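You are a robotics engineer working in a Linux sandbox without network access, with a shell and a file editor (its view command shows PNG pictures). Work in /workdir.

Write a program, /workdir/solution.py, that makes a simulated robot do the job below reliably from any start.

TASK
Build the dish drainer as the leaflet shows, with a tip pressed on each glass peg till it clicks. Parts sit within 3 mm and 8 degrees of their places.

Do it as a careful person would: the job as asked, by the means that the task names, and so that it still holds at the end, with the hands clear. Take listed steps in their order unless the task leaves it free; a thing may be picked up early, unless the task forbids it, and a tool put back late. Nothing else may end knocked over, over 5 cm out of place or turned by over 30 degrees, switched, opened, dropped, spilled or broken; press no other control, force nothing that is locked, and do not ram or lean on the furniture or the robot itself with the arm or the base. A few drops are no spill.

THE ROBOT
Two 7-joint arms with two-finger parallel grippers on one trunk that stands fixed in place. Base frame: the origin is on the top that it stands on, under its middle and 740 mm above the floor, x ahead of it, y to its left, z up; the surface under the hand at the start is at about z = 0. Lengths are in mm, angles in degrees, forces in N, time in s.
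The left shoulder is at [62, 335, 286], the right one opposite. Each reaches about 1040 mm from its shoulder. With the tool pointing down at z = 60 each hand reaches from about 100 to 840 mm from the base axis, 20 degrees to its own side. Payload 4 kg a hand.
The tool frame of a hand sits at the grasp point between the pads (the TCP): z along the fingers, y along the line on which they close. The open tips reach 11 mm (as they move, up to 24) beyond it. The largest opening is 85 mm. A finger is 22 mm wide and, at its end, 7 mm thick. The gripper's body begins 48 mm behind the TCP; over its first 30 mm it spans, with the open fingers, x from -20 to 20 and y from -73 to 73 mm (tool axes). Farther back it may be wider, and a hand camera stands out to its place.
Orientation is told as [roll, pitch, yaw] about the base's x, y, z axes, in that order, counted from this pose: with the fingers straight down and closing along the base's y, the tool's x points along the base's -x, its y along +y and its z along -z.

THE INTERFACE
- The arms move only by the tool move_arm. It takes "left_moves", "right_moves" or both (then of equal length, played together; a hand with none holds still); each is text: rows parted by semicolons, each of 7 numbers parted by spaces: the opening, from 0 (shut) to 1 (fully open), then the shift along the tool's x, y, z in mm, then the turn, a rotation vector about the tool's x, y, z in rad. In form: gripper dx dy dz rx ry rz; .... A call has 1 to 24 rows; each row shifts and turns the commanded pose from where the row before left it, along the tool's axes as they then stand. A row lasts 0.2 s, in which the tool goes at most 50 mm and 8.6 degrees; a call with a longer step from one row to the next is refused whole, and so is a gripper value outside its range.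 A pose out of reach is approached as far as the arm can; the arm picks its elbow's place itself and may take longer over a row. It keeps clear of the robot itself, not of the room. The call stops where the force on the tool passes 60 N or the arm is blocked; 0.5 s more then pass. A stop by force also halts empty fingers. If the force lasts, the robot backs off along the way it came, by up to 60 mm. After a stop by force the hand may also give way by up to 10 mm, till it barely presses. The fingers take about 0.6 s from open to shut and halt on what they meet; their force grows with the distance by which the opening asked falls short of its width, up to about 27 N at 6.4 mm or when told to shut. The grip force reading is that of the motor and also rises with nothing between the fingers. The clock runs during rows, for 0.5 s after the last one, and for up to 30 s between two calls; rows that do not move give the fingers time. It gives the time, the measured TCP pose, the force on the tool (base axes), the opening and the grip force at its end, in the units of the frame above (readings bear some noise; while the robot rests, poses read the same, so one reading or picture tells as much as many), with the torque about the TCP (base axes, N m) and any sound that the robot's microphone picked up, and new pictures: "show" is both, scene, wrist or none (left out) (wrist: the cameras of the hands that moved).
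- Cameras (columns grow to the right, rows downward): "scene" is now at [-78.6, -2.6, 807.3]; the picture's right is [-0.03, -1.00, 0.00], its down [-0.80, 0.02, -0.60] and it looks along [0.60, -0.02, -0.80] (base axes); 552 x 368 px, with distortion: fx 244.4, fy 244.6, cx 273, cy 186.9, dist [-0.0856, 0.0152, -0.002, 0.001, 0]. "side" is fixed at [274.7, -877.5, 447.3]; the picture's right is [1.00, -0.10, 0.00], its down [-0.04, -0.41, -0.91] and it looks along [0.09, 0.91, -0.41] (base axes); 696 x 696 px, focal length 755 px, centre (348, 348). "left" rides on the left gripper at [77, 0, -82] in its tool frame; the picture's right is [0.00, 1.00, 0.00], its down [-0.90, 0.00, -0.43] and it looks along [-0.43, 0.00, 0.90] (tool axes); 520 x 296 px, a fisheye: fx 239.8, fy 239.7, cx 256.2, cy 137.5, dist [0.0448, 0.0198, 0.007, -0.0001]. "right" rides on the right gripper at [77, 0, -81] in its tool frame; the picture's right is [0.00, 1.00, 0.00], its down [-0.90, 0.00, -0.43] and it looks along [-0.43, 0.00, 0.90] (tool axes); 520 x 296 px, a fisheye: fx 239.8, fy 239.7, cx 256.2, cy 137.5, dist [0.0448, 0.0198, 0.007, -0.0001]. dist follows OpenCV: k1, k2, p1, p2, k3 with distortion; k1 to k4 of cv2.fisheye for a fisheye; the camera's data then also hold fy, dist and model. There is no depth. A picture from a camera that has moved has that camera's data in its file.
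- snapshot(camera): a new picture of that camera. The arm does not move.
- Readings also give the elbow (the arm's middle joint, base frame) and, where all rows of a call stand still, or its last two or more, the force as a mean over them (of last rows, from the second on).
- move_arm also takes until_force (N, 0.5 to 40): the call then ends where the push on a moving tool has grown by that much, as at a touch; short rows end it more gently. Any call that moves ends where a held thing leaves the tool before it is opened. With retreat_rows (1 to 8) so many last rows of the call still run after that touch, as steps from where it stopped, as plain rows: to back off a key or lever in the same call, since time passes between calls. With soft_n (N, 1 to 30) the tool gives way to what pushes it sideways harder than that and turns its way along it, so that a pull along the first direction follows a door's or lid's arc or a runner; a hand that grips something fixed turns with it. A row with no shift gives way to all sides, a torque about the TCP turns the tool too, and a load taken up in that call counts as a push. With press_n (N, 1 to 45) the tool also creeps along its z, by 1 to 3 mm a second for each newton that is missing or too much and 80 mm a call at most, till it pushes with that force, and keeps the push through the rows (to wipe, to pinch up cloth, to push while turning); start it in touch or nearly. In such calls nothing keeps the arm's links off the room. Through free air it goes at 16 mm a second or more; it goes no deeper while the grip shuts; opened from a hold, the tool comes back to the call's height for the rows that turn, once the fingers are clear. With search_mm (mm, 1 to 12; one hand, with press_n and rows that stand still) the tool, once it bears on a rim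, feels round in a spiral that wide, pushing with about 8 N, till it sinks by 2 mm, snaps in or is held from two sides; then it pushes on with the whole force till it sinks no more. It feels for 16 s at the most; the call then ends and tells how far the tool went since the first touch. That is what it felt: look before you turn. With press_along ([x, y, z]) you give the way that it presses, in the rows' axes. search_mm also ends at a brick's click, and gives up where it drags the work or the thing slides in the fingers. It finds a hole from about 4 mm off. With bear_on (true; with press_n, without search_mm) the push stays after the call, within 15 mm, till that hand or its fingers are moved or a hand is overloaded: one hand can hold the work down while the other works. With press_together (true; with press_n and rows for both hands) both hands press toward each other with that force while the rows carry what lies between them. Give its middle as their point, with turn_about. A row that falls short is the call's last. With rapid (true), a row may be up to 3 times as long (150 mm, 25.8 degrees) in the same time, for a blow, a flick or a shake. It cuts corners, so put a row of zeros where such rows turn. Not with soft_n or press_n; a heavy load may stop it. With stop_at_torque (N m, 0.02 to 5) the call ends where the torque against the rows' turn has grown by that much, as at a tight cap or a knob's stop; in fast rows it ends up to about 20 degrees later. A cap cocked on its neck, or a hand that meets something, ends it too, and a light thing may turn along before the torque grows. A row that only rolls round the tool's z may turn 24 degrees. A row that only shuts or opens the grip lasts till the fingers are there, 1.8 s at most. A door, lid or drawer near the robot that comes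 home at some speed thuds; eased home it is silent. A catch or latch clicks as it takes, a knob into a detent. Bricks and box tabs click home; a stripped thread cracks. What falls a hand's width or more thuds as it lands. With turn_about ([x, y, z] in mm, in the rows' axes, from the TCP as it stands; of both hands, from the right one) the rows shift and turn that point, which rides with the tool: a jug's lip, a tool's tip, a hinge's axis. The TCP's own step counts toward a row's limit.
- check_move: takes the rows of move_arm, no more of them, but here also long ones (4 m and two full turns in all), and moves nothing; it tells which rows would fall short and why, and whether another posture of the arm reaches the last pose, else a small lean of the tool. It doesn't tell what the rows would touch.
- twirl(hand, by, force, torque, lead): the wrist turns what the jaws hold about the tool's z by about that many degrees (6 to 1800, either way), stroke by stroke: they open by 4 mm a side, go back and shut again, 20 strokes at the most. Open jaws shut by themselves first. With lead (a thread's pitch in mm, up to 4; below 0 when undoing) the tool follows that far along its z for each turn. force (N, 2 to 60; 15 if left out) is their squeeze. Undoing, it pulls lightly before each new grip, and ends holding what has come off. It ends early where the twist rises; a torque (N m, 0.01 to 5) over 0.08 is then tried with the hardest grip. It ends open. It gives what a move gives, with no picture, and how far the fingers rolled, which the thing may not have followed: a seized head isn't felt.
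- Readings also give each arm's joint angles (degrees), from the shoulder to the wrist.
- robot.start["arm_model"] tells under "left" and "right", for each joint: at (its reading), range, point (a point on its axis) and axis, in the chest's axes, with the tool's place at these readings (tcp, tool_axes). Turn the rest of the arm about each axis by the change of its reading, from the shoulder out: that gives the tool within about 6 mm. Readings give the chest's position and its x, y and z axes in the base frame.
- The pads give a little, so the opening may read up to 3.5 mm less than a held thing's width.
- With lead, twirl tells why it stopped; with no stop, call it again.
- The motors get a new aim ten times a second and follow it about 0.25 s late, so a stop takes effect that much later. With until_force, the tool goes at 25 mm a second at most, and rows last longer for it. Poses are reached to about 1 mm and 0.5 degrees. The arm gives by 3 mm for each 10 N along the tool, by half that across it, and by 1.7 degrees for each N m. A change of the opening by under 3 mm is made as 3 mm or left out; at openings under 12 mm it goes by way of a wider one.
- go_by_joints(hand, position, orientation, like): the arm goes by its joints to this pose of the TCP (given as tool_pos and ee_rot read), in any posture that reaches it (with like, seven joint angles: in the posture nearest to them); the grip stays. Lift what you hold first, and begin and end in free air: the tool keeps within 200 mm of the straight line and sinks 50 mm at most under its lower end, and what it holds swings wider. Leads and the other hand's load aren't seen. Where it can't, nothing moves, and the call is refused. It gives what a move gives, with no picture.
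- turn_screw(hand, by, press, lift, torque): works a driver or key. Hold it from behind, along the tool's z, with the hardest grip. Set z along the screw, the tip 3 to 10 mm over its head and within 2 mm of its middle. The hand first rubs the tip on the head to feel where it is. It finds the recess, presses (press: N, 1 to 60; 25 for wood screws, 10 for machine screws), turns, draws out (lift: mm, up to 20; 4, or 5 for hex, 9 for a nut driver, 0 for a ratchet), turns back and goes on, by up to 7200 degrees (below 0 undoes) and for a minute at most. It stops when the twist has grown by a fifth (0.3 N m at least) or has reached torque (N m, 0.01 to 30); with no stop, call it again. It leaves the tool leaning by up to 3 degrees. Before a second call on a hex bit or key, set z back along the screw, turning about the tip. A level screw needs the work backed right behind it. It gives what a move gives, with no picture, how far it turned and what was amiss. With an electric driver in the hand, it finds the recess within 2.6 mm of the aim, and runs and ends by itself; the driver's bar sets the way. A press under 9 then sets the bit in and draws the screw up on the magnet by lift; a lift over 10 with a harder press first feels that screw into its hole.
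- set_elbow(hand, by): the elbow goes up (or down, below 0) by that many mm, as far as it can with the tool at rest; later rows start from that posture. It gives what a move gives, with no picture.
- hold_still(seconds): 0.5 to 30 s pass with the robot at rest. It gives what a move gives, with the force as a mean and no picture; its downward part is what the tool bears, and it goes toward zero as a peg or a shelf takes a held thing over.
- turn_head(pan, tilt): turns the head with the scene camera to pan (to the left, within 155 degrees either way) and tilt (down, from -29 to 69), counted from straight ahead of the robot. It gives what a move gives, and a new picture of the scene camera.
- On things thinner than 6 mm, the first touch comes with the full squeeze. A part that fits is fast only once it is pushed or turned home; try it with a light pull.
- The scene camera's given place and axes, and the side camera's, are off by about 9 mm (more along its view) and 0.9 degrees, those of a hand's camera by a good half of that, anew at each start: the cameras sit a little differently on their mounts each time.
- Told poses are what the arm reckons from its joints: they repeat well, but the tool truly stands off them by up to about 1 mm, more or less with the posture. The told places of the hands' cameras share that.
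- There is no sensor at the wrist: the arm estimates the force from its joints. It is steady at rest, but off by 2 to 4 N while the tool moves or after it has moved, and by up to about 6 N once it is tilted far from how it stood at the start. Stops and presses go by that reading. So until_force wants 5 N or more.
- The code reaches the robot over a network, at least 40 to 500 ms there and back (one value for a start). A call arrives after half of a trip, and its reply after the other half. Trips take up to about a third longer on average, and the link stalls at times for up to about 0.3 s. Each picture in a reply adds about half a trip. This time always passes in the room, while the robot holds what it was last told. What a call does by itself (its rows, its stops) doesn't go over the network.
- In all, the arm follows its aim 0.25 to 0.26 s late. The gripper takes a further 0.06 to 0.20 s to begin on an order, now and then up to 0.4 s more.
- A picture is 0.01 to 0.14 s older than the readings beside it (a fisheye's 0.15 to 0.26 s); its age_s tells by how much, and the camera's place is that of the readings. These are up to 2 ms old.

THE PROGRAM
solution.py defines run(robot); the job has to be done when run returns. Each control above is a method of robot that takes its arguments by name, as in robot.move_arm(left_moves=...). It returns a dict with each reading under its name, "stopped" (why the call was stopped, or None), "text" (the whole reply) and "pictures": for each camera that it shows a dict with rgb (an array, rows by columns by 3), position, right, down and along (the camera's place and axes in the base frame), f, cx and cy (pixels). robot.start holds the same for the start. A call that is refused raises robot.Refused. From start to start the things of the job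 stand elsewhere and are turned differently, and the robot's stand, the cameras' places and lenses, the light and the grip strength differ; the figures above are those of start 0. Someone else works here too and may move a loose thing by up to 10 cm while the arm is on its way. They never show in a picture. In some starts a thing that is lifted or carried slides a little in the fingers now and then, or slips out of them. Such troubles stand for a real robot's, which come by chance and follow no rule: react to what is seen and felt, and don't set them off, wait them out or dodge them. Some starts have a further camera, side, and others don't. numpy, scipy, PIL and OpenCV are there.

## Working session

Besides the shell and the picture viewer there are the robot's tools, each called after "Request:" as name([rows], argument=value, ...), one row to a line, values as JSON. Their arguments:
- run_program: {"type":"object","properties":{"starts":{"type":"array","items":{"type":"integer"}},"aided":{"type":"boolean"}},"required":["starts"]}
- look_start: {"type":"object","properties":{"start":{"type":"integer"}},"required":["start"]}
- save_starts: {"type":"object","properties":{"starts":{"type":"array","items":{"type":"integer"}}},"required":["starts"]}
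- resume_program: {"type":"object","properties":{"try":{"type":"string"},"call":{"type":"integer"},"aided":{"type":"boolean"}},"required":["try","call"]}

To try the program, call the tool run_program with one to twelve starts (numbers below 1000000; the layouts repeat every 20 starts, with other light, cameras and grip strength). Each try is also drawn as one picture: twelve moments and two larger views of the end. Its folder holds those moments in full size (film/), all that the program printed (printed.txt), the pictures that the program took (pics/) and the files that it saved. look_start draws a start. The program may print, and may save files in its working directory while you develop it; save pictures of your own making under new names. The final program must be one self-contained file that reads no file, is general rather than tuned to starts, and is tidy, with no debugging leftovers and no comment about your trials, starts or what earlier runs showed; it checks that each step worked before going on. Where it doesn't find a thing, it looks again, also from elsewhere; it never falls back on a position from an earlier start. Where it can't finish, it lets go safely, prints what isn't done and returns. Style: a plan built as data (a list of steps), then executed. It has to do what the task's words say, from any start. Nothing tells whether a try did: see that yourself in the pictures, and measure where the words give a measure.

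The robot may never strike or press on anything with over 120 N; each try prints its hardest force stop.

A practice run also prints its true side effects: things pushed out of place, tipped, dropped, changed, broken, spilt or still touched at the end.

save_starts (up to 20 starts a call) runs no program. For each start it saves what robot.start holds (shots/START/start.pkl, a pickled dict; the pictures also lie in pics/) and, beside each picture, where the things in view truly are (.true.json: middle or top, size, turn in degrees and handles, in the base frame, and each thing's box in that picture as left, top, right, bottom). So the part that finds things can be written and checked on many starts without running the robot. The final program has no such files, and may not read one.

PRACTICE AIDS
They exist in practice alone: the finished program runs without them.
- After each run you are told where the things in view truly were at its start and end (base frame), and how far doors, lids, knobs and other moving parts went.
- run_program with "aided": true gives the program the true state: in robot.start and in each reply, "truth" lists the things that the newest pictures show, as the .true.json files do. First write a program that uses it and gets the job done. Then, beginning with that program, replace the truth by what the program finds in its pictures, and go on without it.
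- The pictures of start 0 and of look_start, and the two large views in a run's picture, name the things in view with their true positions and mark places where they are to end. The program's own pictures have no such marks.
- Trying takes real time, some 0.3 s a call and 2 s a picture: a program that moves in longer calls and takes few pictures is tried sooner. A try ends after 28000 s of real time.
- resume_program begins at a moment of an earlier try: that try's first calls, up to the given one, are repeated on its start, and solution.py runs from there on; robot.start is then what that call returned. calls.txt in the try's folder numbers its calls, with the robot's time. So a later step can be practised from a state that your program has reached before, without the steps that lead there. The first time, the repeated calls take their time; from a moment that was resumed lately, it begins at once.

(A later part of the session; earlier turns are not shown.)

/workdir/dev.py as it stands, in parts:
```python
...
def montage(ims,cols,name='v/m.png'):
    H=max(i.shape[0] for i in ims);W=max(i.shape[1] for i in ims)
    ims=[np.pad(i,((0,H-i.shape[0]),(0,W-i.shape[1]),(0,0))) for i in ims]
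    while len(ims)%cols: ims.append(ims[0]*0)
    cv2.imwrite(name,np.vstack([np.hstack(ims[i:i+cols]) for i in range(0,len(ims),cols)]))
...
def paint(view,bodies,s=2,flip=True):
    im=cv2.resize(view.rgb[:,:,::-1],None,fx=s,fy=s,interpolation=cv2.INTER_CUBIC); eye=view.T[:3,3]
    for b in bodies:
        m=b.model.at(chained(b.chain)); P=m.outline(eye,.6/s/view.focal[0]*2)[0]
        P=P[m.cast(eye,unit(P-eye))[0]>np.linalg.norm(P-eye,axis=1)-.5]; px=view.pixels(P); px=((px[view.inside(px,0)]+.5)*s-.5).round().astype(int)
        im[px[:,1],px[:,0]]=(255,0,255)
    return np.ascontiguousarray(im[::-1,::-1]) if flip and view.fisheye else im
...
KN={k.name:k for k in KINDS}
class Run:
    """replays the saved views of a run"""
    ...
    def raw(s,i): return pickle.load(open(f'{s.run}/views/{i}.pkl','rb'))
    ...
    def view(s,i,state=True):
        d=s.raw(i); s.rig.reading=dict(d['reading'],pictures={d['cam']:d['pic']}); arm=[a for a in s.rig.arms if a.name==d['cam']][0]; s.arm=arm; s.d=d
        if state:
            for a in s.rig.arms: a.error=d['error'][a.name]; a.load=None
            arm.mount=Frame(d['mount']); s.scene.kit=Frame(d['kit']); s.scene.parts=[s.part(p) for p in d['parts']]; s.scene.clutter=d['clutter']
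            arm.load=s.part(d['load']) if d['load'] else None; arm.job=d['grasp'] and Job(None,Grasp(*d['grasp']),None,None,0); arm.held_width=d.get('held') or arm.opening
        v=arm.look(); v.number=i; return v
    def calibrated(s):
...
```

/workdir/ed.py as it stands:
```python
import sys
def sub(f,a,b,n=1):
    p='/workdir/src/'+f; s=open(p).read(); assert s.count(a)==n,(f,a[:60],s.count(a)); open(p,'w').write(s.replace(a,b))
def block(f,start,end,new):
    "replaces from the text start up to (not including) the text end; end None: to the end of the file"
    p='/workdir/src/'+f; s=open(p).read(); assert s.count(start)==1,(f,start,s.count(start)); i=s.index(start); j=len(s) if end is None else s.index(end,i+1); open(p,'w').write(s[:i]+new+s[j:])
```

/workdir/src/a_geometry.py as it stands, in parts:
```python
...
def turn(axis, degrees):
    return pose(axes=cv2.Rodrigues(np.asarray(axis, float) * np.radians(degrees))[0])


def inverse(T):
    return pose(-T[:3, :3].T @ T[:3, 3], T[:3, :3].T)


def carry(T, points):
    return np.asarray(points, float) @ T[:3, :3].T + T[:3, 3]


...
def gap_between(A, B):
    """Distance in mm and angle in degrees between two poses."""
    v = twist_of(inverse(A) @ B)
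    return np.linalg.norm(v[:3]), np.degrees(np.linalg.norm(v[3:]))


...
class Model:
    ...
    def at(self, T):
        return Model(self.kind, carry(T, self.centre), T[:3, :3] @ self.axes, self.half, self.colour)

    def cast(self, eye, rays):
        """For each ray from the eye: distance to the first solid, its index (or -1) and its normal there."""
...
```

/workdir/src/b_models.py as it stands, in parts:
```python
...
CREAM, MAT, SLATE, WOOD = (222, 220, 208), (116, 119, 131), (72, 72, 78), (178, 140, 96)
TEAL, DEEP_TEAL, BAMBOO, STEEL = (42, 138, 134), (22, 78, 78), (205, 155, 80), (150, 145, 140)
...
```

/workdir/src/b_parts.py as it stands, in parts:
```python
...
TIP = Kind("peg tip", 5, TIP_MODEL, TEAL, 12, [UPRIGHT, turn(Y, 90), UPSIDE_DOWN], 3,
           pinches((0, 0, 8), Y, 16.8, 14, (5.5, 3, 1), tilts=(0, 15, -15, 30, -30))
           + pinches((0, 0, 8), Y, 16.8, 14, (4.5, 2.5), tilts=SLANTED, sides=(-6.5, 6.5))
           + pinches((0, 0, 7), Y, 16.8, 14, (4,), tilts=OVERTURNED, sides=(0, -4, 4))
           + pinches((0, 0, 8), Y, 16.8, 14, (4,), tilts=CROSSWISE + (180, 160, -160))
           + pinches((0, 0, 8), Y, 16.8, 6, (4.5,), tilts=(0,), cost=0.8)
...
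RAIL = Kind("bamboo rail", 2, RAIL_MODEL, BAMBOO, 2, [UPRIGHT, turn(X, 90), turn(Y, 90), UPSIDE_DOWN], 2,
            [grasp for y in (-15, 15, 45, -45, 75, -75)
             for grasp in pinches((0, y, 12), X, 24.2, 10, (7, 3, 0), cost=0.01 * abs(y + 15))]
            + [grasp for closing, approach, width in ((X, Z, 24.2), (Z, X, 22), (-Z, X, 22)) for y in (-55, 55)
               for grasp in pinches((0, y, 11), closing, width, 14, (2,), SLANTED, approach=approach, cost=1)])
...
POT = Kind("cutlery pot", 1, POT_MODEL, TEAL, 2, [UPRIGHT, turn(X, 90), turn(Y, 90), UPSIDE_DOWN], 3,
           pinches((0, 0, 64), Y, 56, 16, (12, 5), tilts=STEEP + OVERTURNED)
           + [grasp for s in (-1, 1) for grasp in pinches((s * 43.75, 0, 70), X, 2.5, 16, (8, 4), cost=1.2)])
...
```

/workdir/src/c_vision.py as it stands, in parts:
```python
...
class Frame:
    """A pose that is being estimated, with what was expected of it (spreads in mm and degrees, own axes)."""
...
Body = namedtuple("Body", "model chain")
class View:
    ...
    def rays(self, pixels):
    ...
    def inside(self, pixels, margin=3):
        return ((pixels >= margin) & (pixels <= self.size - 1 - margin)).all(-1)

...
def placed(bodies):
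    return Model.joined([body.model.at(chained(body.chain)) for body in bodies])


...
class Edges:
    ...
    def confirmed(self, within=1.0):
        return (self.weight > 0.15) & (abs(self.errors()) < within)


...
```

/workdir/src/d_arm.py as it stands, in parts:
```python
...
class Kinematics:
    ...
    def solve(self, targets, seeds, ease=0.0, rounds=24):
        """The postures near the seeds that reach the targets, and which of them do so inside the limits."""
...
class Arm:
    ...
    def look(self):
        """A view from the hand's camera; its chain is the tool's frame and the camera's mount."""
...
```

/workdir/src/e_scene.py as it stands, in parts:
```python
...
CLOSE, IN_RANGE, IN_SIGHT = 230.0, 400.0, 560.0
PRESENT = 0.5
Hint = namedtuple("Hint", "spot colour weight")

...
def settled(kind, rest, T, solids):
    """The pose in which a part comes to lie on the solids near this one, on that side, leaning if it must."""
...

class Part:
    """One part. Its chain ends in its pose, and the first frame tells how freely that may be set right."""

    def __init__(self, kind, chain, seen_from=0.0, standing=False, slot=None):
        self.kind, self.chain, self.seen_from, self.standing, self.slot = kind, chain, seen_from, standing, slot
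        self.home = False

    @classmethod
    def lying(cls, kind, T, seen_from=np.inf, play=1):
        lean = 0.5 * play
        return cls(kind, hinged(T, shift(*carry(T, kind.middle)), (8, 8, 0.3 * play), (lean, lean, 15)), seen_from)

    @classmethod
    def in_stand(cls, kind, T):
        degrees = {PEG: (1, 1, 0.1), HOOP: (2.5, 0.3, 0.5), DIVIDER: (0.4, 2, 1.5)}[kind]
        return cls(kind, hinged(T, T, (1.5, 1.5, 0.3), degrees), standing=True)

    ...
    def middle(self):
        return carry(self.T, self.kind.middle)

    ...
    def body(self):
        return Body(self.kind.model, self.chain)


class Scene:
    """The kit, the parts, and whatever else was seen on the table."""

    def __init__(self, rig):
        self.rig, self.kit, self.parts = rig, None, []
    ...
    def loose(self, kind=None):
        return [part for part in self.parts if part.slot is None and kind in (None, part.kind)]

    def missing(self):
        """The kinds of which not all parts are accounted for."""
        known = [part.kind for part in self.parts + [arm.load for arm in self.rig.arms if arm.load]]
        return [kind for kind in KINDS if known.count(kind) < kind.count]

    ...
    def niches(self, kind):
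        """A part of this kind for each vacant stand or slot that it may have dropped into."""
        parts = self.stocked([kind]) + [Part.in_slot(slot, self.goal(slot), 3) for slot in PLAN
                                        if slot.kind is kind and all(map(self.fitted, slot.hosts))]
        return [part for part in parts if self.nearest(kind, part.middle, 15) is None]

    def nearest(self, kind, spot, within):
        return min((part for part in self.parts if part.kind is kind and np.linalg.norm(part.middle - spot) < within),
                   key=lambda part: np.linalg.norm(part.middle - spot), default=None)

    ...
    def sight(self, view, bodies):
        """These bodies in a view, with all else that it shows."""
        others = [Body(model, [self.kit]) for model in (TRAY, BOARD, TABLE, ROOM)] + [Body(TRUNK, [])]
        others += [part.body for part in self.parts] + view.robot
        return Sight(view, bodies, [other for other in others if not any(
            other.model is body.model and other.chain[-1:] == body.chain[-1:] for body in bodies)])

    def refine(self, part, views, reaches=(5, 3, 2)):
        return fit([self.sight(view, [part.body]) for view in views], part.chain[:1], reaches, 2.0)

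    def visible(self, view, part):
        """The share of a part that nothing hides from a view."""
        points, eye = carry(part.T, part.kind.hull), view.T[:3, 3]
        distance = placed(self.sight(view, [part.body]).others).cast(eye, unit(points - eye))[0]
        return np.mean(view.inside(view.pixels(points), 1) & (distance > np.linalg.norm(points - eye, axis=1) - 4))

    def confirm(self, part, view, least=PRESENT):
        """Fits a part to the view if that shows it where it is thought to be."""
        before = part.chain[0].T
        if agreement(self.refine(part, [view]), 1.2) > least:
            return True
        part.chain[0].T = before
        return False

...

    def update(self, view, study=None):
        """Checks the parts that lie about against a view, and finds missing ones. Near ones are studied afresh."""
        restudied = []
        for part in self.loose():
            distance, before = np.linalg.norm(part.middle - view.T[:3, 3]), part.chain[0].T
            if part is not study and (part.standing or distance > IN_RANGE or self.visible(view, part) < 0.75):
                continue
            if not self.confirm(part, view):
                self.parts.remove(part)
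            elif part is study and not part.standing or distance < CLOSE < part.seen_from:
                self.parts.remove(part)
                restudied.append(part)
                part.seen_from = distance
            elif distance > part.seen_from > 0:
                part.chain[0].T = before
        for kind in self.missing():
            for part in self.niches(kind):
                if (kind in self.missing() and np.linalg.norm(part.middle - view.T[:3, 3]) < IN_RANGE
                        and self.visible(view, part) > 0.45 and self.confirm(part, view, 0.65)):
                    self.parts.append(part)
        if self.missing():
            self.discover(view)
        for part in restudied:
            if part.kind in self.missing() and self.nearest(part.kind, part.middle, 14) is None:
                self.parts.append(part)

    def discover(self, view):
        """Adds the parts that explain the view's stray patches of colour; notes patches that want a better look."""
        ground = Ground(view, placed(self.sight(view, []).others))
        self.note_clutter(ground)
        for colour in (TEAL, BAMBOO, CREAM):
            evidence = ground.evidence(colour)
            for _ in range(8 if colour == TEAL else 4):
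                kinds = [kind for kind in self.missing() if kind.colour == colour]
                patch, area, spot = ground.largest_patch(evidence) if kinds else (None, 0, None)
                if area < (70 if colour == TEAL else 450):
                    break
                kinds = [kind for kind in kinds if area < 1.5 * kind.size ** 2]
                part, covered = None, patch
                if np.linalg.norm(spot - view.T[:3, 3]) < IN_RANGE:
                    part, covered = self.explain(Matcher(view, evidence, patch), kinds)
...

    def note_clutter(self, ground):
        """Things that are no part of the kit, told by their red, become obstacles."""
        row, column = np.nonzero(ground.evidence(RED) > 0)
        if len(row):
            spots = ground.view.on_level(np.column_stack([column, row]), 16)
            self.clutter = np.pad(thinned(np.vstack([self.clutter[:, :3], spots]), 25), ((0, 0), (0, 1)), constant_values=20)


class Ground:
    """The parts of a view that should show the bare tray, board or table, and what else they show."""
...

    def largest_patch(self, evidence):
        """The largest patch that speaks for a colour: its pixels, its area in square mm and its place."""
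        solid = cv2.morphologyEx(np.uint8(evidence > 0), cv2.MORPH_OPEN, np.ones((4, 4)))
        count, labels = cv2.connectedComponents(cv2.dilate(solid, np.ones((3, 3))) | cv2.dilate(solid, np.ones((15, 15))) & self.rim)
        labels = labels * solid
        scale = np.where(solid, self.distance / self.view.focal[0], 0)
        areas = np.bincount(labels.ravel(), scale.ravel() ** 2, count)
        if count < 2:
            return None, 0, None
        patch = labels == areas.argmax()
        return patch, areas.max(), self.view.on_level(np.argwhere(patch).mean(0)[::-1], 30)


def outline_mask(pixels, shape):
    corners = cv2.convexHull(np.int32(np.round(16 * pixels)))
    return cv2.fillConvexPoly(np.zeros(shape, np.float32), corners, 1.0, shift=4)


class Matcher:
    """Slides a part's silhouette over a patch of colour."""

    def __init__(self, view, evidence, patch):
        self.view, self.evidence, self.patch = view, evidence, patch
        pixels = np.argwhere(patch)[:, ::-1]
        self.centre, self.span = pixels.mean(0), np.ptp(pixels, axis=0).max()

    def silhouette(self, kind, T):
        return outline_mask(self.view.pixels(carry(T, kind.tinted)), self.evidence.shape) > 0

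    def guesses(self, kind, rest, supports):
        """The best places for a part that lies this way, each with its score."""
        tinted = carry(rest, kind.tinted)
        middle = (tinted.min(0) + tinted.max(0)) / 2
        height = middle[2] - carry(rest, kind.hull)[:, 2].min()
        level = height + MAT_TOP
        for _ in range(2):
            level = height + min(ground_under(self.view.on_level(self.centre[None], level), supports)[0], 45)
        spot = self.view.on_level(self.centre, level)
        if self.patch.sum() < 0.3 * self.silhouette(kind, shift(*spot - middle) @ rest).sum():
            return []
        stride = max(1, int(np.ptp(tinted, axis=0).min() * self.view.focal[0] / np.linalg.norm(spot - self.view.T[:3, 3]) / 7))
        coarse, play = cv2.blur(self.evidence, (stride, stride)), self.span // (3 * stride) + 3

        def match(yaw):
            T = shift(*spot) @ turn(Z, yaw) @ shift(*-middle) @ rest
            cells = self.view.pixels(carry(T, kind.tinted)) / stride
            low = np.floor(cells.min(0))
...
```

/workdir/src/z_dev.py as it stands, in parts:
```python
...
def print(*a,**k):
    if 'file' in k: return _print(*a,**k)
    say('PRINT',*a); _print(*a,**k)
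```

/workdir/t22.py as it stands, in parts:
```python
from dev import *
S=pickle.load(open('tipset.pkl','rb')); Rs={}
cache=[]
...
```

View /workdir/v/m.png

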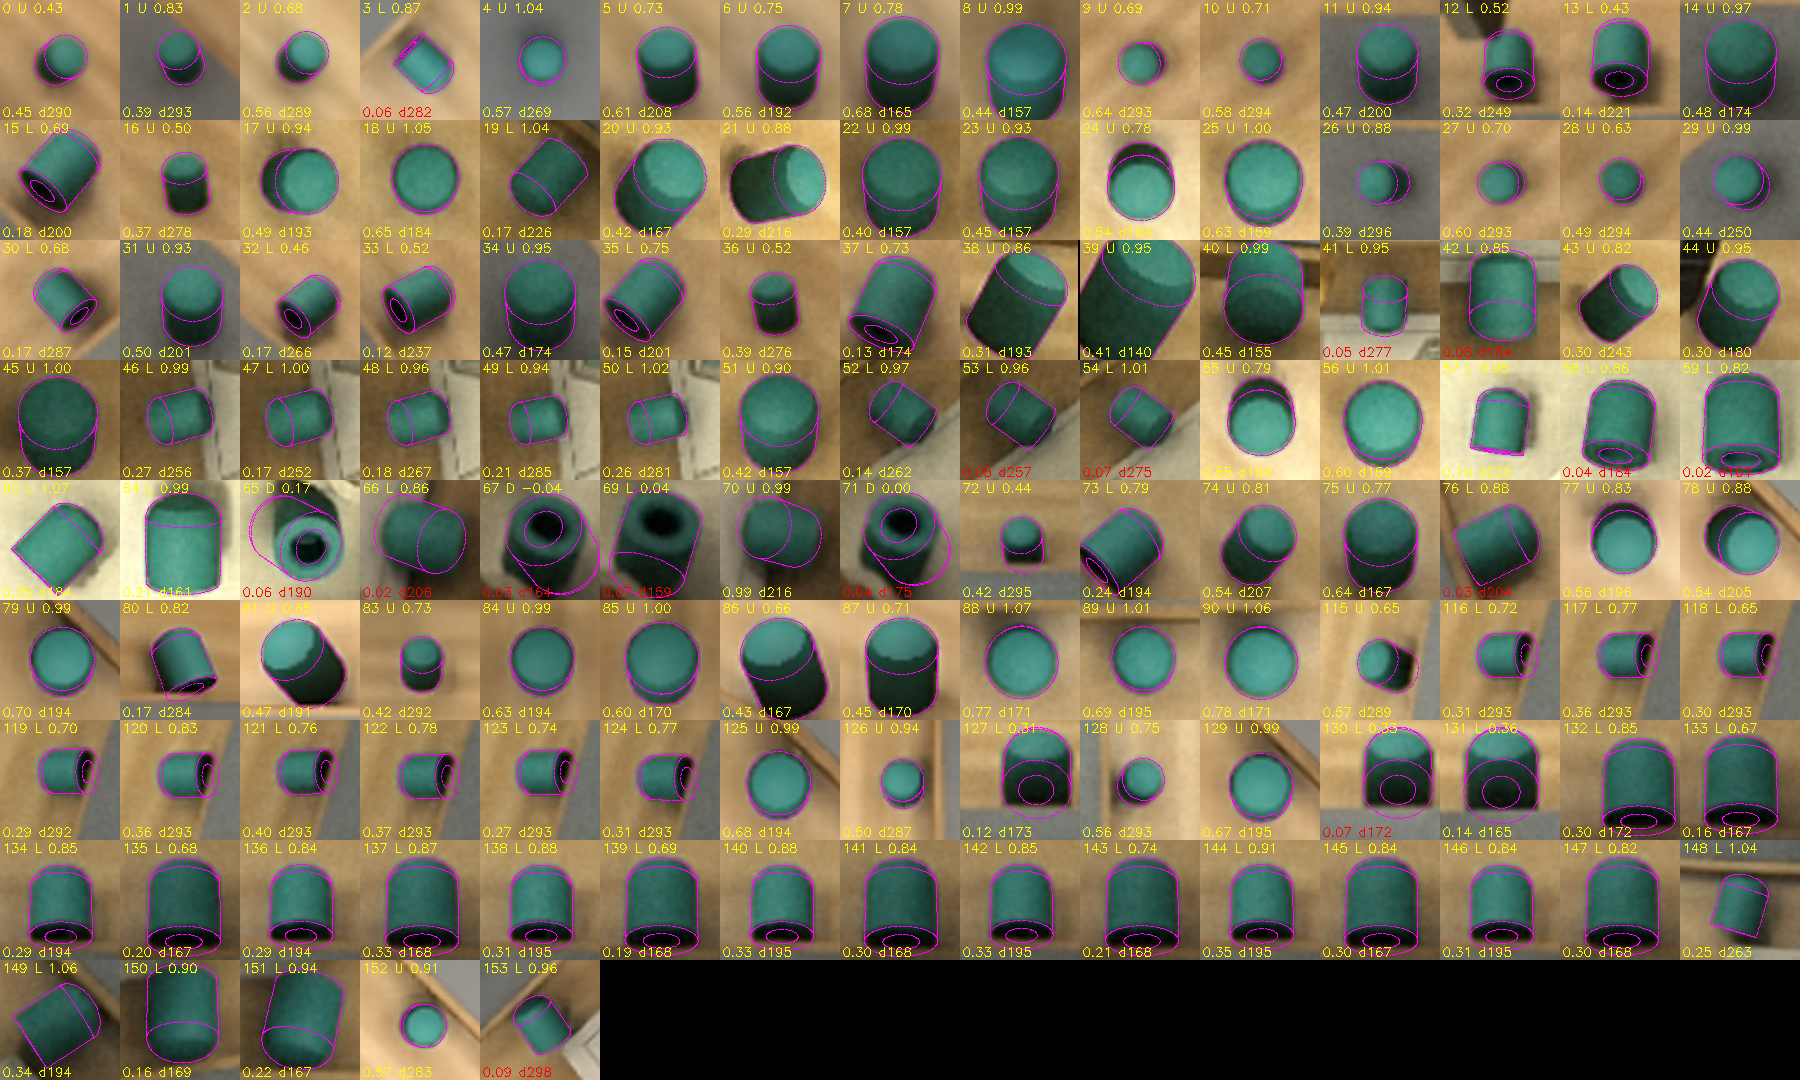

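```bash
cd /workdir && cp -r src bak/src_d && cat > e1.py <<'EOF'
from ed import *
sub('e_scene.py','''PRESENT = 0.5
''','''PRESENT, CLEAR_LEAD = 0.5, 0.25
''')
block('e_scene.py','class Part:','    @classmethod\n    def lying','''class Part:
    """One part. Its chain ends in its pose, and the first frame tells how freely that may be set right.
    Its lead tells by how much this pose has beaten others in the views so far."""

    def __init__(self, kind, chain, seen_from=0.0, standing=False, slot=None):
        self.kind, self.chain, self.seen_from, self.standing, self.slot = kind, chain, seen_from, standing, slot
        self.lead, self.home = float(standing), False

''')
sub('e_scene.py','''        return Body(self.kind.model, self.chain)

''','''        return Body(self.kind.model, self.chain)

    def lies_at(self, T, mm, degrees):
        return (np.linalg.norm(self.middle - carry(T, self.kind.middle)) < mm
                and gap_between(self.kind.nearest(self.T, T), T)[1] < degrees)

''')
block('e_scene.py','    def update(self, view, study=None):','    def note_clutter','''    def update(self, view, study=None):
        """Checks the parts that lie about against a view, and finds missing ones. Doubtful ones are studied afresh."""
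        for part in self.loose():
            distance, before = np.linalg.norm(part.middle - view.T[:3, 3]), part.chain[0].T
            if part is not study and (part.standing or distance > IN_RANGE or self.visible(view, part) < 0.75):
                continue
            if not self.confirm(part, view):
                self.parts.remove(part)
            elif not part.standing and (part is study or part.lead < CLEAR_LEAD and distance < CLOSE):
                self.restudy(part, view)
            elif distance > part.seen_from > 0:
                part.chain[0].T = before
        for kind in self.missing():
            for part in self.niches(kind):
                if (kind in self.missing() and np.linalg.norm(part.middle - view.T[:3, 3]) < IN_RANGE
                        and self.visible(view, part) > 0.45 and self.confirm(part, view, 0.65)):
                    self.parts.append(part)
        if self.missing():
            self.discover(view)

    def restudy(self, part, view):
        """Weighs a part's pose against the other ways in which it might lie there."""
        self.parts.remove(part)
        ground = Ground(view, placed(self.sight(view, []).others))
        evidence = ground.evidence(part.kind.colour)
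        around = cv2.dilate(np.uint8(ground.silhouette(part.kind, part.T)), np.ones((21, 21)))
        patch = ground.largest_patch(evidence * around)[0]
        part.seen_from = np.linalg.norm(part.middle - view.T[:3, 3])
        self.parts.append(patch is not None and self.explain(Matcher(ground, evidence, patch), [part.kind], part) or part)

    def discover(self, view):
        """Adds the parts that explain the view's stray patches of colour; notes patches that want a better look."""
        ground = Ground(view, placed(self.sight(view, []).others))
        self.note_clutter(ground)
        for colour in (TEAL, BAMBOO, CREAM):
            evidence = ground.evidence(colour)
            for _ in range(8 if colour == TEAL else 4):
                kinds = [kind for kind in self.missing() if kind.colour == colour]
                patch, area, spot = ground.largest_patch(evidence) if kinds else (None, 0, None)
                if area < (70 if colour == TEAL else 450):
                    break
                kinds = [kind for kind in kinds if area < 1.5 * kind.size ** 2]
                in_range = np.linalg.norm(spot - view.T[:3, 3]) < IN_RANGE
                part = in_range and self.explain(Matcher(ground, evidence, patch), kinds)
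                if part:
                    self.parts.append(part)
                    patch = cv2.dilate(np.uint8(ground.silhouette(part.kind, part.T)), np.ones((5, 5))) > 0
                elif kinds:
                    self.hints.append(Hint(spot, colour, min(area / 200 if colour == TEAL else area / 2000, 1)))
                evidence[patch] = 0

    def candidates(self, matcher, kinds):
        """Parts fitted to a patch in the ways that its outline suggests."""
        supports = self.supports()
        guesses = [(score, kind, rest, T) for kind in kinds for rest in kind.rests
                   for score, T in matcher.guesses(kind, rest, supports)]
        guesses.sort(key=lambda guess: -guess[0])
        for rank, (score, kind, rest, T) in enumerate(guesses[:6]):
            if score < max(0.7 * guesses[0][0], 0.25 * matcher.evidence[matcher.patch].sum()):
                return
            if self.visible(matcher.view, Part(kind, [Frame(T)])) > 0.7:
                yield self.lay(kind, rest, T, matcher.view, supports)
            elif rank == 0:
                return

    def explain(self, matcher, kinds, former=None):
        """The part that best accounts for a patch, or None. One that was there before has a head start."""
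        tried = []
        for part in [former] * bool(former) + list(self.candidates(matcher, kinds)):
            hits = self.refine(part, [matcher.view], (2,))[0].confirmed()
            likeness = matcher.likeness(part)
            if part is former or hits.sum() > PRESENT * max(len(hits), 12) and likeness > 0:
                tried.append((part, likeness, hits))
        if not tried:
            return None
        most_edges = max(len(hits) for *_, hits in tried) + 1
        weight = min(1, (CLOSE / tried[0][0].seen_from) ** 2)
        ratings = {part: weight * (likeness + 0.4 * (2 * hits.sum() - len(hits)) / most_edges)
                   + (min(former.lead, CLEAR_LEAD) if former and part.lies_at(former.T, 5, 25) else 0)
                   for part, likeness, hits in tried}
        best = max(ratings, key=ratings.get)
        rivals = [rating for part, rating in ratings.items() if not (part.kind is best.kind and part.lies_at(best.T, 5, 25))]
        best.lead = ratings[best] - max(rivals + [0.5 * weight])
        return best

    def lay(self, kind, rest, T, view, supports):
        """Fits a part that lies on the supports, or else on something unknown."""
        distance = np.linalg.norm(carry(T, kind.middle) - view.T[:3, 3])
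        for reaches in ((6, 4), (2,)):
            part = Part.lying(kind, settled(kind, rest, T, supports), distance)
            hits, T = self.refine(part, [view], reaches)[0].confirmed(), part.T
        if hits.sum() < 0.8 * len(hits):
            propped = Part.lying(kind, T, distance, play=12)
            if self.refine(propped, [view], (8, 5, 3, 2))[0].confirmed().sum() > hits.sum() + 0.15 * len(hits):
                return propped
        return part

''')
sub('e_scene.py','''    def largest_patch(self, evidence):''','''    def silhouette(self, kind, T):
        return outline_mask(self.view.pixels(carry(T, kind.tinted)), self.open.shape) > 0

    def largest_patch(self, evidence):''')
block('e_scene.py','    def __init__(self, view, evidence, patch):','    def guesses','''    def __init__(self, ground, evidence, patch):
        self.ground, self.view, self.evidence, self.patch = ground, ground.view, evidence, patch
        pixels = np.argwhere(patch)[:, ::-1]
        self.centre, self.span = pixels.mean(0), np.ptp(pixels, axis=0).max()

    def likeness(self, part):
        """How much of the patch a part accounts for, by its colour and by light that falls mostly from above."""
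        covered = self.ground.silhouette(part.kind, part.T) & self.ground.open
        model = part.kind.model.at(part.T)
        distance, index, normal = model.cast(self.view.T[:3, 3], self.view.rays(np.argwhere(covered)[:, ::-1]))
        shown = distance < self.ground.distance[covered] + 3
        if shown.sum() < 20:
            return 0.0
        tone = model.colour[index[shown], 1] / part.kind.colour[1]
        terms = np.column_stack([tone, tone[:, None] * normal[shown], tone < 0.4])
        light = np.array([0.4, 0, 0, 0.6, 0])
        seen = self.view.smooth[covered][shown, 1]
        seen = seen / max(np.median(seen / np.maximum(terms @ light, 0.05)), 1)
        light += np.linalg.solve(terms.T @ terms + len(terms) * np.diag([0.03] * 4 + [0.01]), terms.T @ (seen - terms @ light))
        misfit = np.minimum(((seen - terms @ light) / 0.2) ** 2, 1)
        return (np.where(tone < 0.4, 1, self.evidence[covered][shown]) - SHADE_W * misfit).sum() / self.patch.sum()

''')
sub('e_scene.py','self.patch.sum() < 0.3 * self.silhouette(','self.patch.sum() < 0.3 * self.ground.silhouette(')
sub('e_scene.py','PRESENT, CLEAR_LEAD = 0.5, 0.25\n','PRESENT, CLEAR_LEAD = 0.5, 0.25\nSHADE_W = 1.0\n')
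EOF
python3 e1.py && cat > t24.py <<'EOF'
# candidates for rails and pots, against the truth
from dev import *
out=[]
for run in sys.argv[2:]:
    R=Run(run); R.calibrated(); seen=[]
    for i in range(R.n):
        d=R.raw(i); tr=d['reading'].get('truth')
        if d['pic'] is None or not tr: continue
        v=None
        for t in tr:
            kind=KN.get(t['name'])
            if kind not in (RAIL,POT): continue
            c=np.array(t['centre'],float)
            if v is None:
                if i<8:
                    R.calibrated(); v=R.view(i,False)
                else: v=R.view(i)
                parts=list(R.scene.parts)
            sc=R.scene; k=carry(inverse(sc.kit.T),c)
            if abs(k[0])<100 and abs(k[1])<150: continue
            eye=v.T[:3,3]; dist=np.linalg.norm(c-eye)
            if dist>IN_RANGE or not v.inside(v.pixels(c),10): continue
            if any(np.linalg.norm(c-a)<5 and np.linalg.norm(eye-b)<40 for a,b in seen): continue
            seen.append((c,eye))
            sc.parts=[p for p in parts if not(p.kind is kind and not p.slot and np.linalg.norm(p.middle-c)<60)]
            g=Ground(v,placed(sc.sight(v,[]).others)); ev=g.evidence(kind.colour)
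            a=np.radians(t['yaw']); near=np.zeros(ev.shape,np.uint8)
            pts=c+np.array([[x,y,0] for x in (-110,110) for y in (-25,25)])@turn(Z,t['yaw'])[:3,:3].T if kind is RAIL else c+np.array(list(itertools.product((-50,50),repeat=3)))
            if kind is RAIL and t['size'][1]>t['size'][0]: pts=c+np.array([[y,x,0] for x in (-110,110) for y in (-25,25)])@turn(Z,t['yaw'])[:3,:3].T
            near=outline_mask(v.pixels(pts),ev.shape)
            patch,area,spot=g.largest_patch(ev*near)
            if patch is None or area<450: print(run,i,kind.name,'no patch',round(dist)); continue
            M=Matcher(g,ev,patch); hyp=[]; t0=time.time()
            for p in sc.candidates(M,[kind]):
                hits=sc.refine(p,[v],(2,))[0].confirmed(); SHADE_W=0.0; l0=M.likeness(p); SHADE_W=1.0; l1=M.likeness(p)
                tilt=np.degrees(np.arccos(p.T[2,2].clip(-1,1)))
                hyp.append((l0,l1,hits.sum(),len(hits),np.linalg.norm(p.middle-c),tilt,t['tilt']))
            out.append((run,i,kind.name,dist,hyp)); print(run,i,kind.name,round(dist),f'{time.time()-t0:.1f}s',' | '.join(f'{h[0]:.2f} {h[1]:.2f} {h[2]}/{h[3]} e{h[4]:.0f} t{h[5]:.0f}/{h[6]}' for h in hyp),flush=True)
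pickle.dump(out,open(sys.argv[1],'wb'))
EOF
export OMP_NUM_THREADS=1 OPENBLAS_NUM_THREADS=1
(python3 t24.py big1.pkl 007_start21 007_start23 007_start25 007_start27 007_start34 007_start36 008_start20 > o1.txt 2>&1 &  python3 t24.py big2.pkl 010_start21 010_start25 > o2.txt 2>&1; wait); cut -c1-230 o1.txt o2.txt | sed 's/bamboo //; s/cutlery //; s/_start/s/'
```

```text
007s21 0 pot 338 3.0s 0.77 0.77 402/430 e1 t0/0 | 0.40 0.40 139/146 e1 t179/0 | 0.36 0.36 145/213 e8 t90/0 | 0.04 0.04 216/455 e6 t90/0
007s21 1 pot 346 4.4s 0.70 0.70 420/462 e1 t0/0 | 0.40 0.40 206/219 e1 t179/0 | 0.46 0.46 221/261 e6 t88/0 | 0.22 0.22 239/417 e7 t95/0 | 0.26 0.26 188/411 e25 t90/0 | 0.26 0.26 213/458 e26 t89/0
007s21 2 pot 332 4.6s 0.57 0.57 212/227 e1 t180/0 | 0.75 0.75 468/524 e1 t1/0 | 0.55 0.55 219/260 e8 t90/0 | 0.26 0.26 237/541 e8 t88/0 | 0.30 0.30 59/271 e13 t90/0 | 0.30 0.30 65/272 e15 t90/0
007s21 8 rail 314 0.6s 0.36 0.36 156/254 e14 t107/5 | 0.35 0.35 183/229 e15 t79/5 | 0.43 0.43 267/267 e1 t7/5 | 0.40 0.40 195/195 e1 t174/5
007s21 10 rail no patch 396
007s21 10 rail 347 0.7s 0.76 0.76 230/245 e19 t96/0 | 0.77 0.77 219/229 e20 t84/0 | 0.79 0.79 299/313 e0 t2/0 | 0.77 0.77 209/215 e0 t179/0
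007s21 11 pot 360 0.2s 
007s21 14 rail 328 0.9s 0.58 0.58 181/253 e31 t92/5 | 0.57 0.57 187/241 e31 t88/5 | 0.64 0.64 237/307 e1 t6/5 | 0.63 0.63 164/234 e1 t174/5
007s21 17 pot 265 5.1s 0.50 0.50 689/737 e2 t2/0 | 0.13 0.13 261/281 e3 t175/0 | 0.11 0.11 201/265 e8 t90/0 | 0.11 0.11 206/265 e8 t90/0 | -0.25 -0.25 307/459 e15 t92/0 | -0.21 -0.21 306/517 e17 t91/0
007s23 0 pot 382 4.9s 0.42 0.42 135/253 e14 t77/0 | 0.31 0.31 173/377 e3 t107/0 | 0.50 0.50 277/331 e31 t89/0 | 0.49 0.49 317/383 e32 t91/0 | 0.52 0.52 200/200 e1 t180/0 | 0.71 0.71 356/445 e2 t1/0
007s23 1 pot 386 5.5s 0.60 0.60 64/350 e19 t90/0 | 0.71 0.71 122/225 e23 t94/0 | 0.73 0.73 299/412 e3 t1/0 | 0.66 0.66 192/195 e1 t180/0 | 0.68 0.68 129/239 e10 t91/0 | 0.24 0.24 81/424 e12 t90/0
007s23 5 pot 357 4.9s 0.15 0.15 75/353 e12 t90/0 | 0.33 0.33 81/172 e6 t79/0 | 0.72 0.72 327/410 e1 t2/0 | 0.51 0.51 132/145 e1 t179/0 | 0.41 0.41 122/262 e12 t91/0 | 0.43 0.43 153/210 e9 t89/0
007s25 0 pot 348 4.6s 0.56 0.56 217/226 e0 t179/0 | 0.79 0.79 480/492 e1 t0/0 | 0.24 0.24 137/281 e10 t85/0 | 0.16 0.16 125/326 e15 t96/0 | 0.47 0.47 279/395 e16 t90/0 | 0.44 0.44 294/457 e16 t90/0
007s25 1 pot 339 4.1s 0.06 0.06 199/596 e16 t75/0 | 0.42 0.42 131/215 e13 t103/0 | 0.78 0.78 429/441 e1 t0/0 | 0.48 0.48 154/154 e0 t180/0 | 0.44 0.44 186/283 e14 t90/0 | 0.45 0.45 186/283 e14 t90/0
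007s25 2 pot 362 4.7s 0.64 0.64 206/208 e0 t180/0 | 0.79 0.79 404/468 e1 t0/0 | 0.63 0.63 180/245 e11 t86/0 | 0.54 0.54 209/420 e12 t93/0 | 0.56 0.56 130/254 e10 t90/0 | 0.14 0.14 92/440 e41 t90/0
007s25 8 rail 309 0.8s 0.57 0.57 283/339 e13 t95/4 | 0.60 0.60 120/207 e2 t89/4 | 0.64 0.64 294/299 e1 t4/4 | 0.62 0.62 222/227 e1 t177/4
007s25 9 pot 266 0.2s 
007s34 0 pot 341 4.6s 0.40 0.40 144/276 e21 t90/0 | 0.50 0.50 212/217 e1 t180/0 | 0.16 0.16 100/358 e20 t90/0 | 0.75 0.75 487/524 e1 t1/0 | 0.39 0.39 426/547 e17 t90/0 | 0.40 0.40 355/501 e16 t87/0
007s34 1 pot 341 4.7s 0.50 0.50 180/487 e8 t89/0 | 0.51 0.51 190/418 e8 t91/0 | 0.59 0.59 196/208 e1 t179/0 | 0.75 0.75 449/499 e2 t1/0 | 0.58 0.58 84/222 e10 t84/0 | 0.28 0.28 70/448 e26 t90/0
007s34 5 pot 337 4.9s 0.70 0.70 441/487 e1 t1/0 | 0.49 0.49 224/225 e1 t179/0 | 0.20 0.20 78/354 e20 t90/0 | 0.39 0.39 76/271 e20 t90/0 | 0.39 0.39 206/310 e16 t90/0 | 0.32 0.32 214/462 e17 t91/0
007s36 0 pot 363 0.2s 
007s36 1 pot 345 0.2s 
007s36 2 pot 388 1.1s 0.71 0.71 97/98 e2 t180/0 | 0.76 0.76 195/208 e2 t1/0
007s36 4 rail 399 0.4s 
007s36 8 rail 310 0.8s 0.67 0.67 202/285 e2 t90/0 | 0.68 0.68 193/265 e2 t90/0 | 0.70 0.70 352/353 e1 t0/0 | 0.68 0.68 280/281 e1 t180/0
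007s36 9 pot 241 6.0s 0.15 0.15 351/666 e7 t88/0 | 0.14 0.14 422/552 e8 t91/0 | 0.63 0.63 693/742 e2 t0/0 | 0.18 0.18 288/307 e1 t180/0 | -0.14 -0.14 395/626 e23 t90/0 | -0.14 -0.14 382/601 e23 t90/0
007s36 10 rail no patch 352
007s36 10 rail 309 1.1s 0.70 0.70 246/321 e11 t93/0 | 0.70 0.70 234/293 e11 t87/0 | 0.74 0.74 316/343 e1 t1/0 | 0.72 0.72 257/283 e1 t179/0
007s36 11 pot 264 5.1s 0.12 0.12 90/148 e7 t90/0 | 0.12 0.12 91/148 e7 t90/0 | 0.53 0.53 455/546 e2 t0/0 | 0.15 0.15 129/129 e1 t180/0 | -0.28 -0.28 69/162 e16 t90/0 | -0.28 -0.28 71/162 e16 t90/0
008s20 0 rail 383 0.3s 
008s20 0 pot 368 4.2s 0.40 0.40 99/171 e3 t74/0 | 0.22 0.22 55/277 e21 t90/0 | 0.61 0.61 183/190 e0 t179/0 | 0.78 0.78 428/466 e1 t1/0 | 0.38 0.38 287/410 e9 t91/0 | 0.48 0.48 217/396 e11 t85/0
008s20 1 rail 384 0.9s 0.74 0.74 230/240 e22 t86/0 | 0.75 0.75 271/281 e23 t94/0 | 0.68 0.68 144/238 e14 t1/0 | 0.68 0.68 146/169 e13 t179/0
008s20 1 pot 368 5.4s 0.13 0.13 187/563 e10 t80/0 | 0.32 0.32 54/157 e17 t75/0 | 0.43 0.43 269/411 e18 t88/0 | 0.41 0.41 280/334 e30 t90/0 | 0.56 0.56 229/236 e1 t179/0 | 0.75 0.75 448/492 e1 t1/0
008s20 2 pot 372 6.9s 0.52 0.52 208/281 e28 t89/0 | 0.46 0.46 271/418 e29 t90/0 | 0.71 0.71 180/183 e1 t180/0 | 0.79 0.79 282/400 e1 t1/0 | 0.56 0.56 105/253 e12 t90/0 | 0.42 0.42 96/442 e17 t90/0
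008s20 3 rail 391 0.5s 
008s20 8 pot 311 0.2s 
008s20 9 rail 288 0.9s 0.41 0.41 211/300 e14 t89/0 | 0.41 0.41 167/311 e2 t90/0 | 0.42 0.42 338/389 e1 t0/0 | 0.41 0.41 267/317 e1 t180/0
008s20 9 rail 351 1.1s 0.75 0.75 250/271 e21 t95/0 | 0.76 0.76 250/269 e21 t85/0 | 0.78 0.78 297/313 e1 t1/0 | 0.77 0.77 226/244 e1 t179/0
008s20 10 pot 202 7.0s 0.68 0.68 773/824 e1 t1/0 | 0.25 0.25 305/323 e0 t180/0 | 0.29 0.29 233/284 e2 t84/0 | 0.06 0.06 249/628 e2 t96/0 | 0.02 0.02 203/268 e46 t84/0 | 0.02 0.02 201/269 e47 t95/0
008s20 11 rail no patch 357
008s20 15 pot 210 0.2s 
008s20 20 pot 227 0.0s 
008s20 25 pot 253 0.0s 
008s20 26 pot 270 5.8s 0.69 0.69 232/239 e1 t179/0 | 0.81 0.81 356/411 e1 t0/0 | 0.51 0.51 124/426 e9 t90/0 | 0.70 0.70 171/226 e10 t87/0 | 0.60 0.60 88/206 e23 t85/0 | 0.19 0.19 130/411 e24 t93/0
008s20 30 pot 283 0.0s 
008s20 31 pot 239 8.0s 0.56 0.56 353/362 e1 t180/0 | 0.78 0.78 708/772 e1 t1/0 | 0.60 0.60 267/317 e4 t87/0 | 0.20 0.20 211/678 e8 t90/0 | 0.38 0.38 161/520 e23 t90/0 | 0.35 0.35 144/545 e23 t90/0
008s20 37 rail 325 0.6s 0.83 0.83 254/258 e3 t0/0
008s20 39 rail 392 0.6s 
010s21 0 pot 338 3.0s 0.41 0.41 140/146 e1 t179/0 | 0.77 0.77 408/429 e1 t0/0 | 0.39 0.39 156/224 e12 t90/0 | 0.03 0.03 170/472 e12 t90/0
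010s21 1 pot 346 4.2s 0.70 0.70 419/462 e1 t0/0 | 0.40 0.40 203/217 e1 t179/0 | 0.35 0.35 163/304 e14 t89/0 | 0.29 0.29 148/334 e14 t91/0 | 0.26 0.26 215/458 e26 t89/0 | 0.26 0.26 191/420 e26 t91/0
010s21 2 pot 332 4.4s 0.75 0.75 468/527 e1 t1/0 | 0.57 0.57 214/229 e1 t180/0 | 0.53 0.53 199/222 e9 t90/0 | 0.27 0.27 232/525 e9 t88/0 | 0.27 0.27 72/267 e12 t90/0 | 0.27 0.27 70/269 e12 t90/0
010s21 8 rail 298 0.9s 0.65 0.65 207/282 e1 t6/5 | 0.64 0.64 158/234 e1 t174/5 | 0.57 0.57 160/173 e14 t88/5 | 0.57 0.57 186/201 e13 t93/5
010s21 8 rail 327 0.7s 0.73 0.73 272/295 e18 t97/0 | 0.73 0.73 270/293 e18 t83/0 | 0.79 0.79 298/327 e1 t1/0 | 0.77 0.77 223/250 e1 t179/0
010s21 10 rail 325 0.8s 0.51 0.51 167/269 e22 t98/5 | 0.50 0.50 168/272 e22 t81/5 | 0.56 0.56 175/289 e22 t1/5 | 0.57 0.57 185/264 e18 t173/5
010s21 10 rail 356 0.7s 0.57 0.57 144/153 e18 t90/0 | 0.57 0.57 142/153 e18 t90/0 | 0.55 0.55 154/225 e16 t0/0 | 0.56 0.56 146/162 e16 t180/0
010s21 11 pot 169 0.2s 
010s21 12 rail no patch 374
010s21 15 pot 210 0.2s 
010s21 19 pot 228 0.1s 
010s21 23 pot 254 0.0s 
010s21 24 pot 263 6.5s 0.75 0.75 453/484 e1 t1/0 | 0.57 0.57 219/234 e1 t180/0 | 0.57 0.57 178/211 e6 t87/0 | 0.25 0.25 262/662 e13 t90/0 | 0.08 0.08 105/559 e16 t90/0 | 0.24 0.24 100/370 e16 t90/0
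010s21 27 pot 286 0.0s 
010s21 28 pot 233 7.6s 0.76 0.76 764/790 e0 t1/0 | 0.35 0.35 151/399 e20 t90/0 | 0.51 0.51 344/364 e1 t180/0 | 0.18 0.18 158/578 e20 t90/0 | 0.39 0.39 309/434 e11 t89/0 | 0.34 0.34 339/669 e11 t91/0
010s21 39 pot 275 0.0s 
010s21 44 pot no patch 385
010s21 46 rail 251 1.0s 0.70 0.70 270/360 e4 t3/5 | 0.62 0.62 207/271 e19 t171/5 | 0.62 0.62 195/273 e24 t96/5 | 0.62 0.62 208/309 e25 t83/5
010s21 46 pot 388 0.0s 
010s21 48 rail 327 0.9s 0.79 0.79 162/213 e3 t88/0 | 0.80 0.80 176/259 e3 t92/0 | 0.87 0.87 259/270 e4 t1/0 | 0.86 0.86 206/218 e4 t179/0
010s21 51 pot 323 3.1s 0.60 0.60 26/135 e19 t180/0 | 0.52 0.52 42/126 e31 t86/0 | 0.38 0.38 47/227 e52 t103/0 | 0.61 0.61 67/160 e9 t2/0
010s21 53 pot 335 0.0s 
010s21 65 pot 343 0.2s 
010s21 77 rail 327 0.0s 
010s21 80 rail 274 0.3s 
010s21 80 rail 200 0.7s 0.48 0.48 378/378 e0 t0/0 | 0.46 0.46 306/306 e0 t180/0 | 0.42 0.42 141/280 e3 t90/0 | 0.42 0.42 141/280 e2 t90/0
010s21 81 rail 266 0.3s 
010s21 81 rail 168 0.7s 0.27 0.27 287/287 e21 t91/0 | 0.27 0.27 287/287 e21 t89/0 | 0.28 0.28 366/367 e1 t0/0 | 0.27 0.27 293/295 e1 t180/0
010s21 85 rail 215 1.0s 0.24 0.24 372/490 e2 t5/5 | 0.22 0.22 299/418 e1 t174/5 | 0.24 0.24 209/408 e13 t95/5 | 0.21 0.21 224/420 e12 t89/5
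010s21 86 rail 172 0.9s -0.01 -0.01 237/248 e44 t95/5 | -0.01 -0.01 238/249 e44 t88/5 | 0.01 0.01 432/455 e29 t3/5 | -0.02 -0.02 238/261 e30 t175/5
010s21 87 pot 211 9.0s 0.74 0.74 548/698 e2 t89/90 | 0.73 0.73 521/712 e2 t90/90 | 0.41 0.41 272/477 e37 t177/90 | 0.24 0.24 187/1022 e15 t0/90 | 0.51 0.51 258/592 e29 t87/90 | 0.46 0.46 181/734 e21 t91/90
010s25 0 pot 348 4.7s 0.79 0.79 481/495 e1 t0/0 | 0.54 0.54 221/228 e1 t179/0 | 0.23 0.23 142/279 e10 t87/0 | 0.13 0.13 132/348 e17 t90/0 | 0.46 0.46 268/394 e15 t90/0 | 0.43 0.43 284/467 e15 t90/0
010s25 1 pot 339 4.5s 0.08 0.08 110/331 e5 t84/0 | 0.41 0.41 142/251 e14 t103/0 | 0.78 0.78 429/441 e1 t0/0 | 0.49 0.49 169/169 e1 t179/0 | 0.45 0.45 178/283 e14 t90/0 | 0.45 0.45 180/283 e14 t90/0
010s25 2 pot 363 5.3s 0.59 0.59 97/238 e7 t90/0 | 0.52 0.52 143/461 e7 t89/0 | 0.66 0.66 213/218 e1 t179/0 | 0.79 0.79 398/465 e2 t0/0 | 0.15 0.15 135/451 e17 t93/0 | 0.56 0.56 83/233 e11 t91/0
010s25 8 rail 337 0.4s 
010s25 8 rail 273 0.8s 0.42 0.42 211/317 e2 t89/0 | 0.42 0.42 213/318 e2 t91/0 | 0.49 0.49 382/382 e1 t1/0 | 0.46 0.46 312/312 e1 t179/0
010s25 10 rail 279 0.8s 0.56 0.56 320/361 e1 t3/4 | 0.54 0.54 249/252 e1 t177/4 | 0.53 0.53 202/319 e16 t95/4 | 0.51 0.51 202/245 e13 t93/4
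010s25 10 rail 295 0.8s 0.69 0.69 247/254 e18 t94/0 | 0.70 0.70 247/251 e18 t86/0 | 0.71 0.71 325/325 e1 t1/0 | 0.70 0.70 257/257 e1 t179/0
010s25 11 pot 239 0.0s 
010s25 12 rail 300 0.0s 
010s25 15 pot 221 0.3s 
010s25 19 pot 214 7.3s 0.73 0.73 708/748 e2 t1/0 | 0.35 0.35 274/278 e2 t180/0 | 0.47 0.47 215/248 e3 t89/0 | -0.01 -0.01 195/691 e5 t90/0 | 0.08 0.08 173/345 e24 t90/0 | 0.09 0.09 174/346 e23 t90/0
010s25 24 pot 217 7.1s 0.69 0.69 768/799 e2 t1/0 | 0.33 0.33 307/314 e1 t179/0 | 0.34 0.34 305/408 e5 t93/0 | 0.04 0.04 320/710 e4 t95/0 | 0.04 0.04 97/751 e24 t90/0 | 0.04 0.04 160/678 e22 t90/0
010s25 25 pot no patch 313
010s25 28 pot 285 0.0s 
010s25 29 pot no patch 275
010s25 32 pot 295 0.3s 
010s25 36 rail 333 0.9s 0.79 0.79 284/293 e1 t0/0 | 0.77 0.77 212/221 e1 t180/0 | 0.74 0.74 189/206 e3 t88/0 | 0.74 0.74 188/251 e3 t92/0
010s25 40 pot 251 0.5s 
010s25 42 pot 377 0.2s 
010s25 48 pot 388 0.0s 
010s25 78 rail 273 0.0s 
010s25 78 rail 194 1.0s 0.21 0.21 446/505 e21 t88/0 | 0.21 0.21 518/578 e20 t92/0 | 0.32 0.32 542/545 e1 t1/0 | 0.33 0.33 471/473 e2 t179/0
010s25 79 rail 258 0.3s 
010s25 79 rail 163 0.8s 0.23 0.23 294/294 e21 t90/0 | 0.23 0.23 294/294 e21 t90/0 | 0.24 0.24 367/367 e1 t0/0 | 0.23 0.23 301/301 e1 t180/0
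010s25 83 rail 194 1.0s -0.03 -0.03 303/379 e15 t87/4 | -0.02 -0.02 473/539 e18 t93/4 | 0.16 0.16 400/411 e1 t4/4 | 0.18 0.18 333/338 e1 t177/4
010s25 84 rail 165 0.7s -0.17 -0.17 244/260 e60 t85/4 | -0.17 -0.17 324/340 e60 t95/4 | 0.03 0.03 361/361 e1 t4/4
010s25 85 pot 180 7.8s 0.54 0.54 903/987 e2 t0/0 | 0.12 0.12 378/400 e1 t180/0 | 0.15 0.15 241/332 e3 t90/0 | -0.04 -0.04 189/733 e6 t90/0 | -0.17 -0.17 111/489 e16 t90/0 | -0.16 -0.16 73/487 e16 t90/0
010s25 126 rail 349 1.1s 0.78 0.78 273/315 e1 t4/4 | 0.76 0.76 215/259 e1 t176/4 | 0.72 0.72 188/288 e2 t96/4 | 0.72 0.72 187/252 e1 t84/4
010s25 129 rail 398 1.2s 0.58 0.58 145/277 e13 t4/4 | 0.60 0.60 169/188 e8 t171/4 | 0.58 0.58 270/298 e17 t95/4 | 0.58 0.58 235/261 e20 t84/4
010s25 133 rail 394 1.6s 0.66 0.66 210/268 e5 t91/4 | 0.67 0.67 189/233 e4 t89/4 | 0.74 0.74 304/316 e6 t4/4 | 0.72 0.72 232/243 e6 t176/4
010s25 137 rail 382 0.2s 
010s25 147 rail 316 1.2s 0.67 0.67 251/364 e1 t92/4 | 0.67 0.67 240/307 e1 t88/4 | 0.69 0.69 336/381 e1 t4/4 | 0.68 0.68 264/309 e1 t176/4
010s25 157 rail 346 0.0s 
010s25 161 rail no patch 399
010s25 177 rail 323 0.4s 
010s25 191 rail 356 0.4s 
010s25 218 rail 316 0.5s 
010s25 228 rail 381 1.3s 0.64 0.64 262/308 e1 t3/4 | 0.48 0.48 149/236 e13 t177/4 | 0.48 0.48 181/196 e12 t86/4 | 0.48 0.48 197/212 e12 t94/4
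010s25 235 rail no patch 384
010s25 237 rail 250 0.3s 
010s25 240 rail no patch 393
010s25 246 rail 294 0.9s 0.66 0.66 338/385 e1 t4/4 | 0.66 0.66 265/313 e1 t176/4 | 0.63 0.63 235/386 e2 t92/4 | 0.63 0.63 224/314 e2 t88/4
```

```bash
cd /workdir && cat > e2.py <<'EOF'
from ed import *
sub('e_scene.py','SHADE_W = 1.0\n','')
sub('e_scene.py','SHADE_W * misfit','misfit')
block('e_scene.py','        most_edges = max(len(hits)','        best = max(ratings','''        many = min(max(len(hits) for *_, hits in tried) + 1, 120)
        first = tried[0][0]
        weight = min(1, (CLOSE / first.seen_from) ** 2) * self.visible(matcher.view, first) ** 3
        ratings = {part: weight * (likeness + 0.4 * (2 * hits.sum() - len(hits)) / many)
                   + (min(former.lead, CLEAR_LEAD) if former and part.lies_at(former.T, 5, 25) else 0)
                   for part, likeness, hits in tried}
''')
EOF
python3 e2.py && cat > t25.py <<'EOF'
from dev import *
S=pickle.load(open('tipset.pkl','rb')); Rs={}; ims=[]
for k,(run,i,m,dist,tilt,ang) in enumerate(S):
    if k not in (3,12,13,15,19,30,33,35,37,40,41,42,46,52,53,57,58,59,62,64,65,66,67,68,69,70,71,73,76,80,116,127,130,131,132,133,148,149,150,151,153,0,5,16,36): continue
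    R=Rs.get(run) or Rs.setdefault(run,Run(run)); v=R.view(i); sc=R.scene
    sc.parts=[p for p in sc.parts if not(p.kind is TIP and np.linalg.norm(p.middle-m)<14)]
    g=Ground(v,placed(sc.sight(v,[]).others)); ev=g.evidence(TEAL)
    near=np.zeros(ev.shape,np.uint8); cv2.circle(near,tuple(int(x) for x in v.pixels(m)),int(20*240/dist),1,-1)
    patch,area,spot=g.largest_patch(np.where(near,ev,-1))
    p=patch is not None and sc.explain(Matcher(g,ev,patch),[TIP])
    im=np.ascontiguousarray(around(v,paint(v,[p.body] if p else [],3),m,3,(20,20)))
    cv2.putText(im,f"{k} "+(f"t{np.degrees(np.arccos(p.T[2,2])):.0f} z{p.middle[2]:.0f}" if p else '-'),(2,12),0,.42,(0,255,255),1)
    if p: cv2.putText(im,f"{p.lead:.2f} d{dist:.0f}",(2,116),0,.42,(0,255,255) if p.lead>.1 else (0,0,255),1)
    ims.append(im)
montage(ims,12)
EOF
export OMP_NUM_THREADS=1 OPENBLAS_NUM_THREADS=1; time python3 t25.py
```

```text
real	0m57.176s
user	0m26.881s
sys	0m30.338s
```

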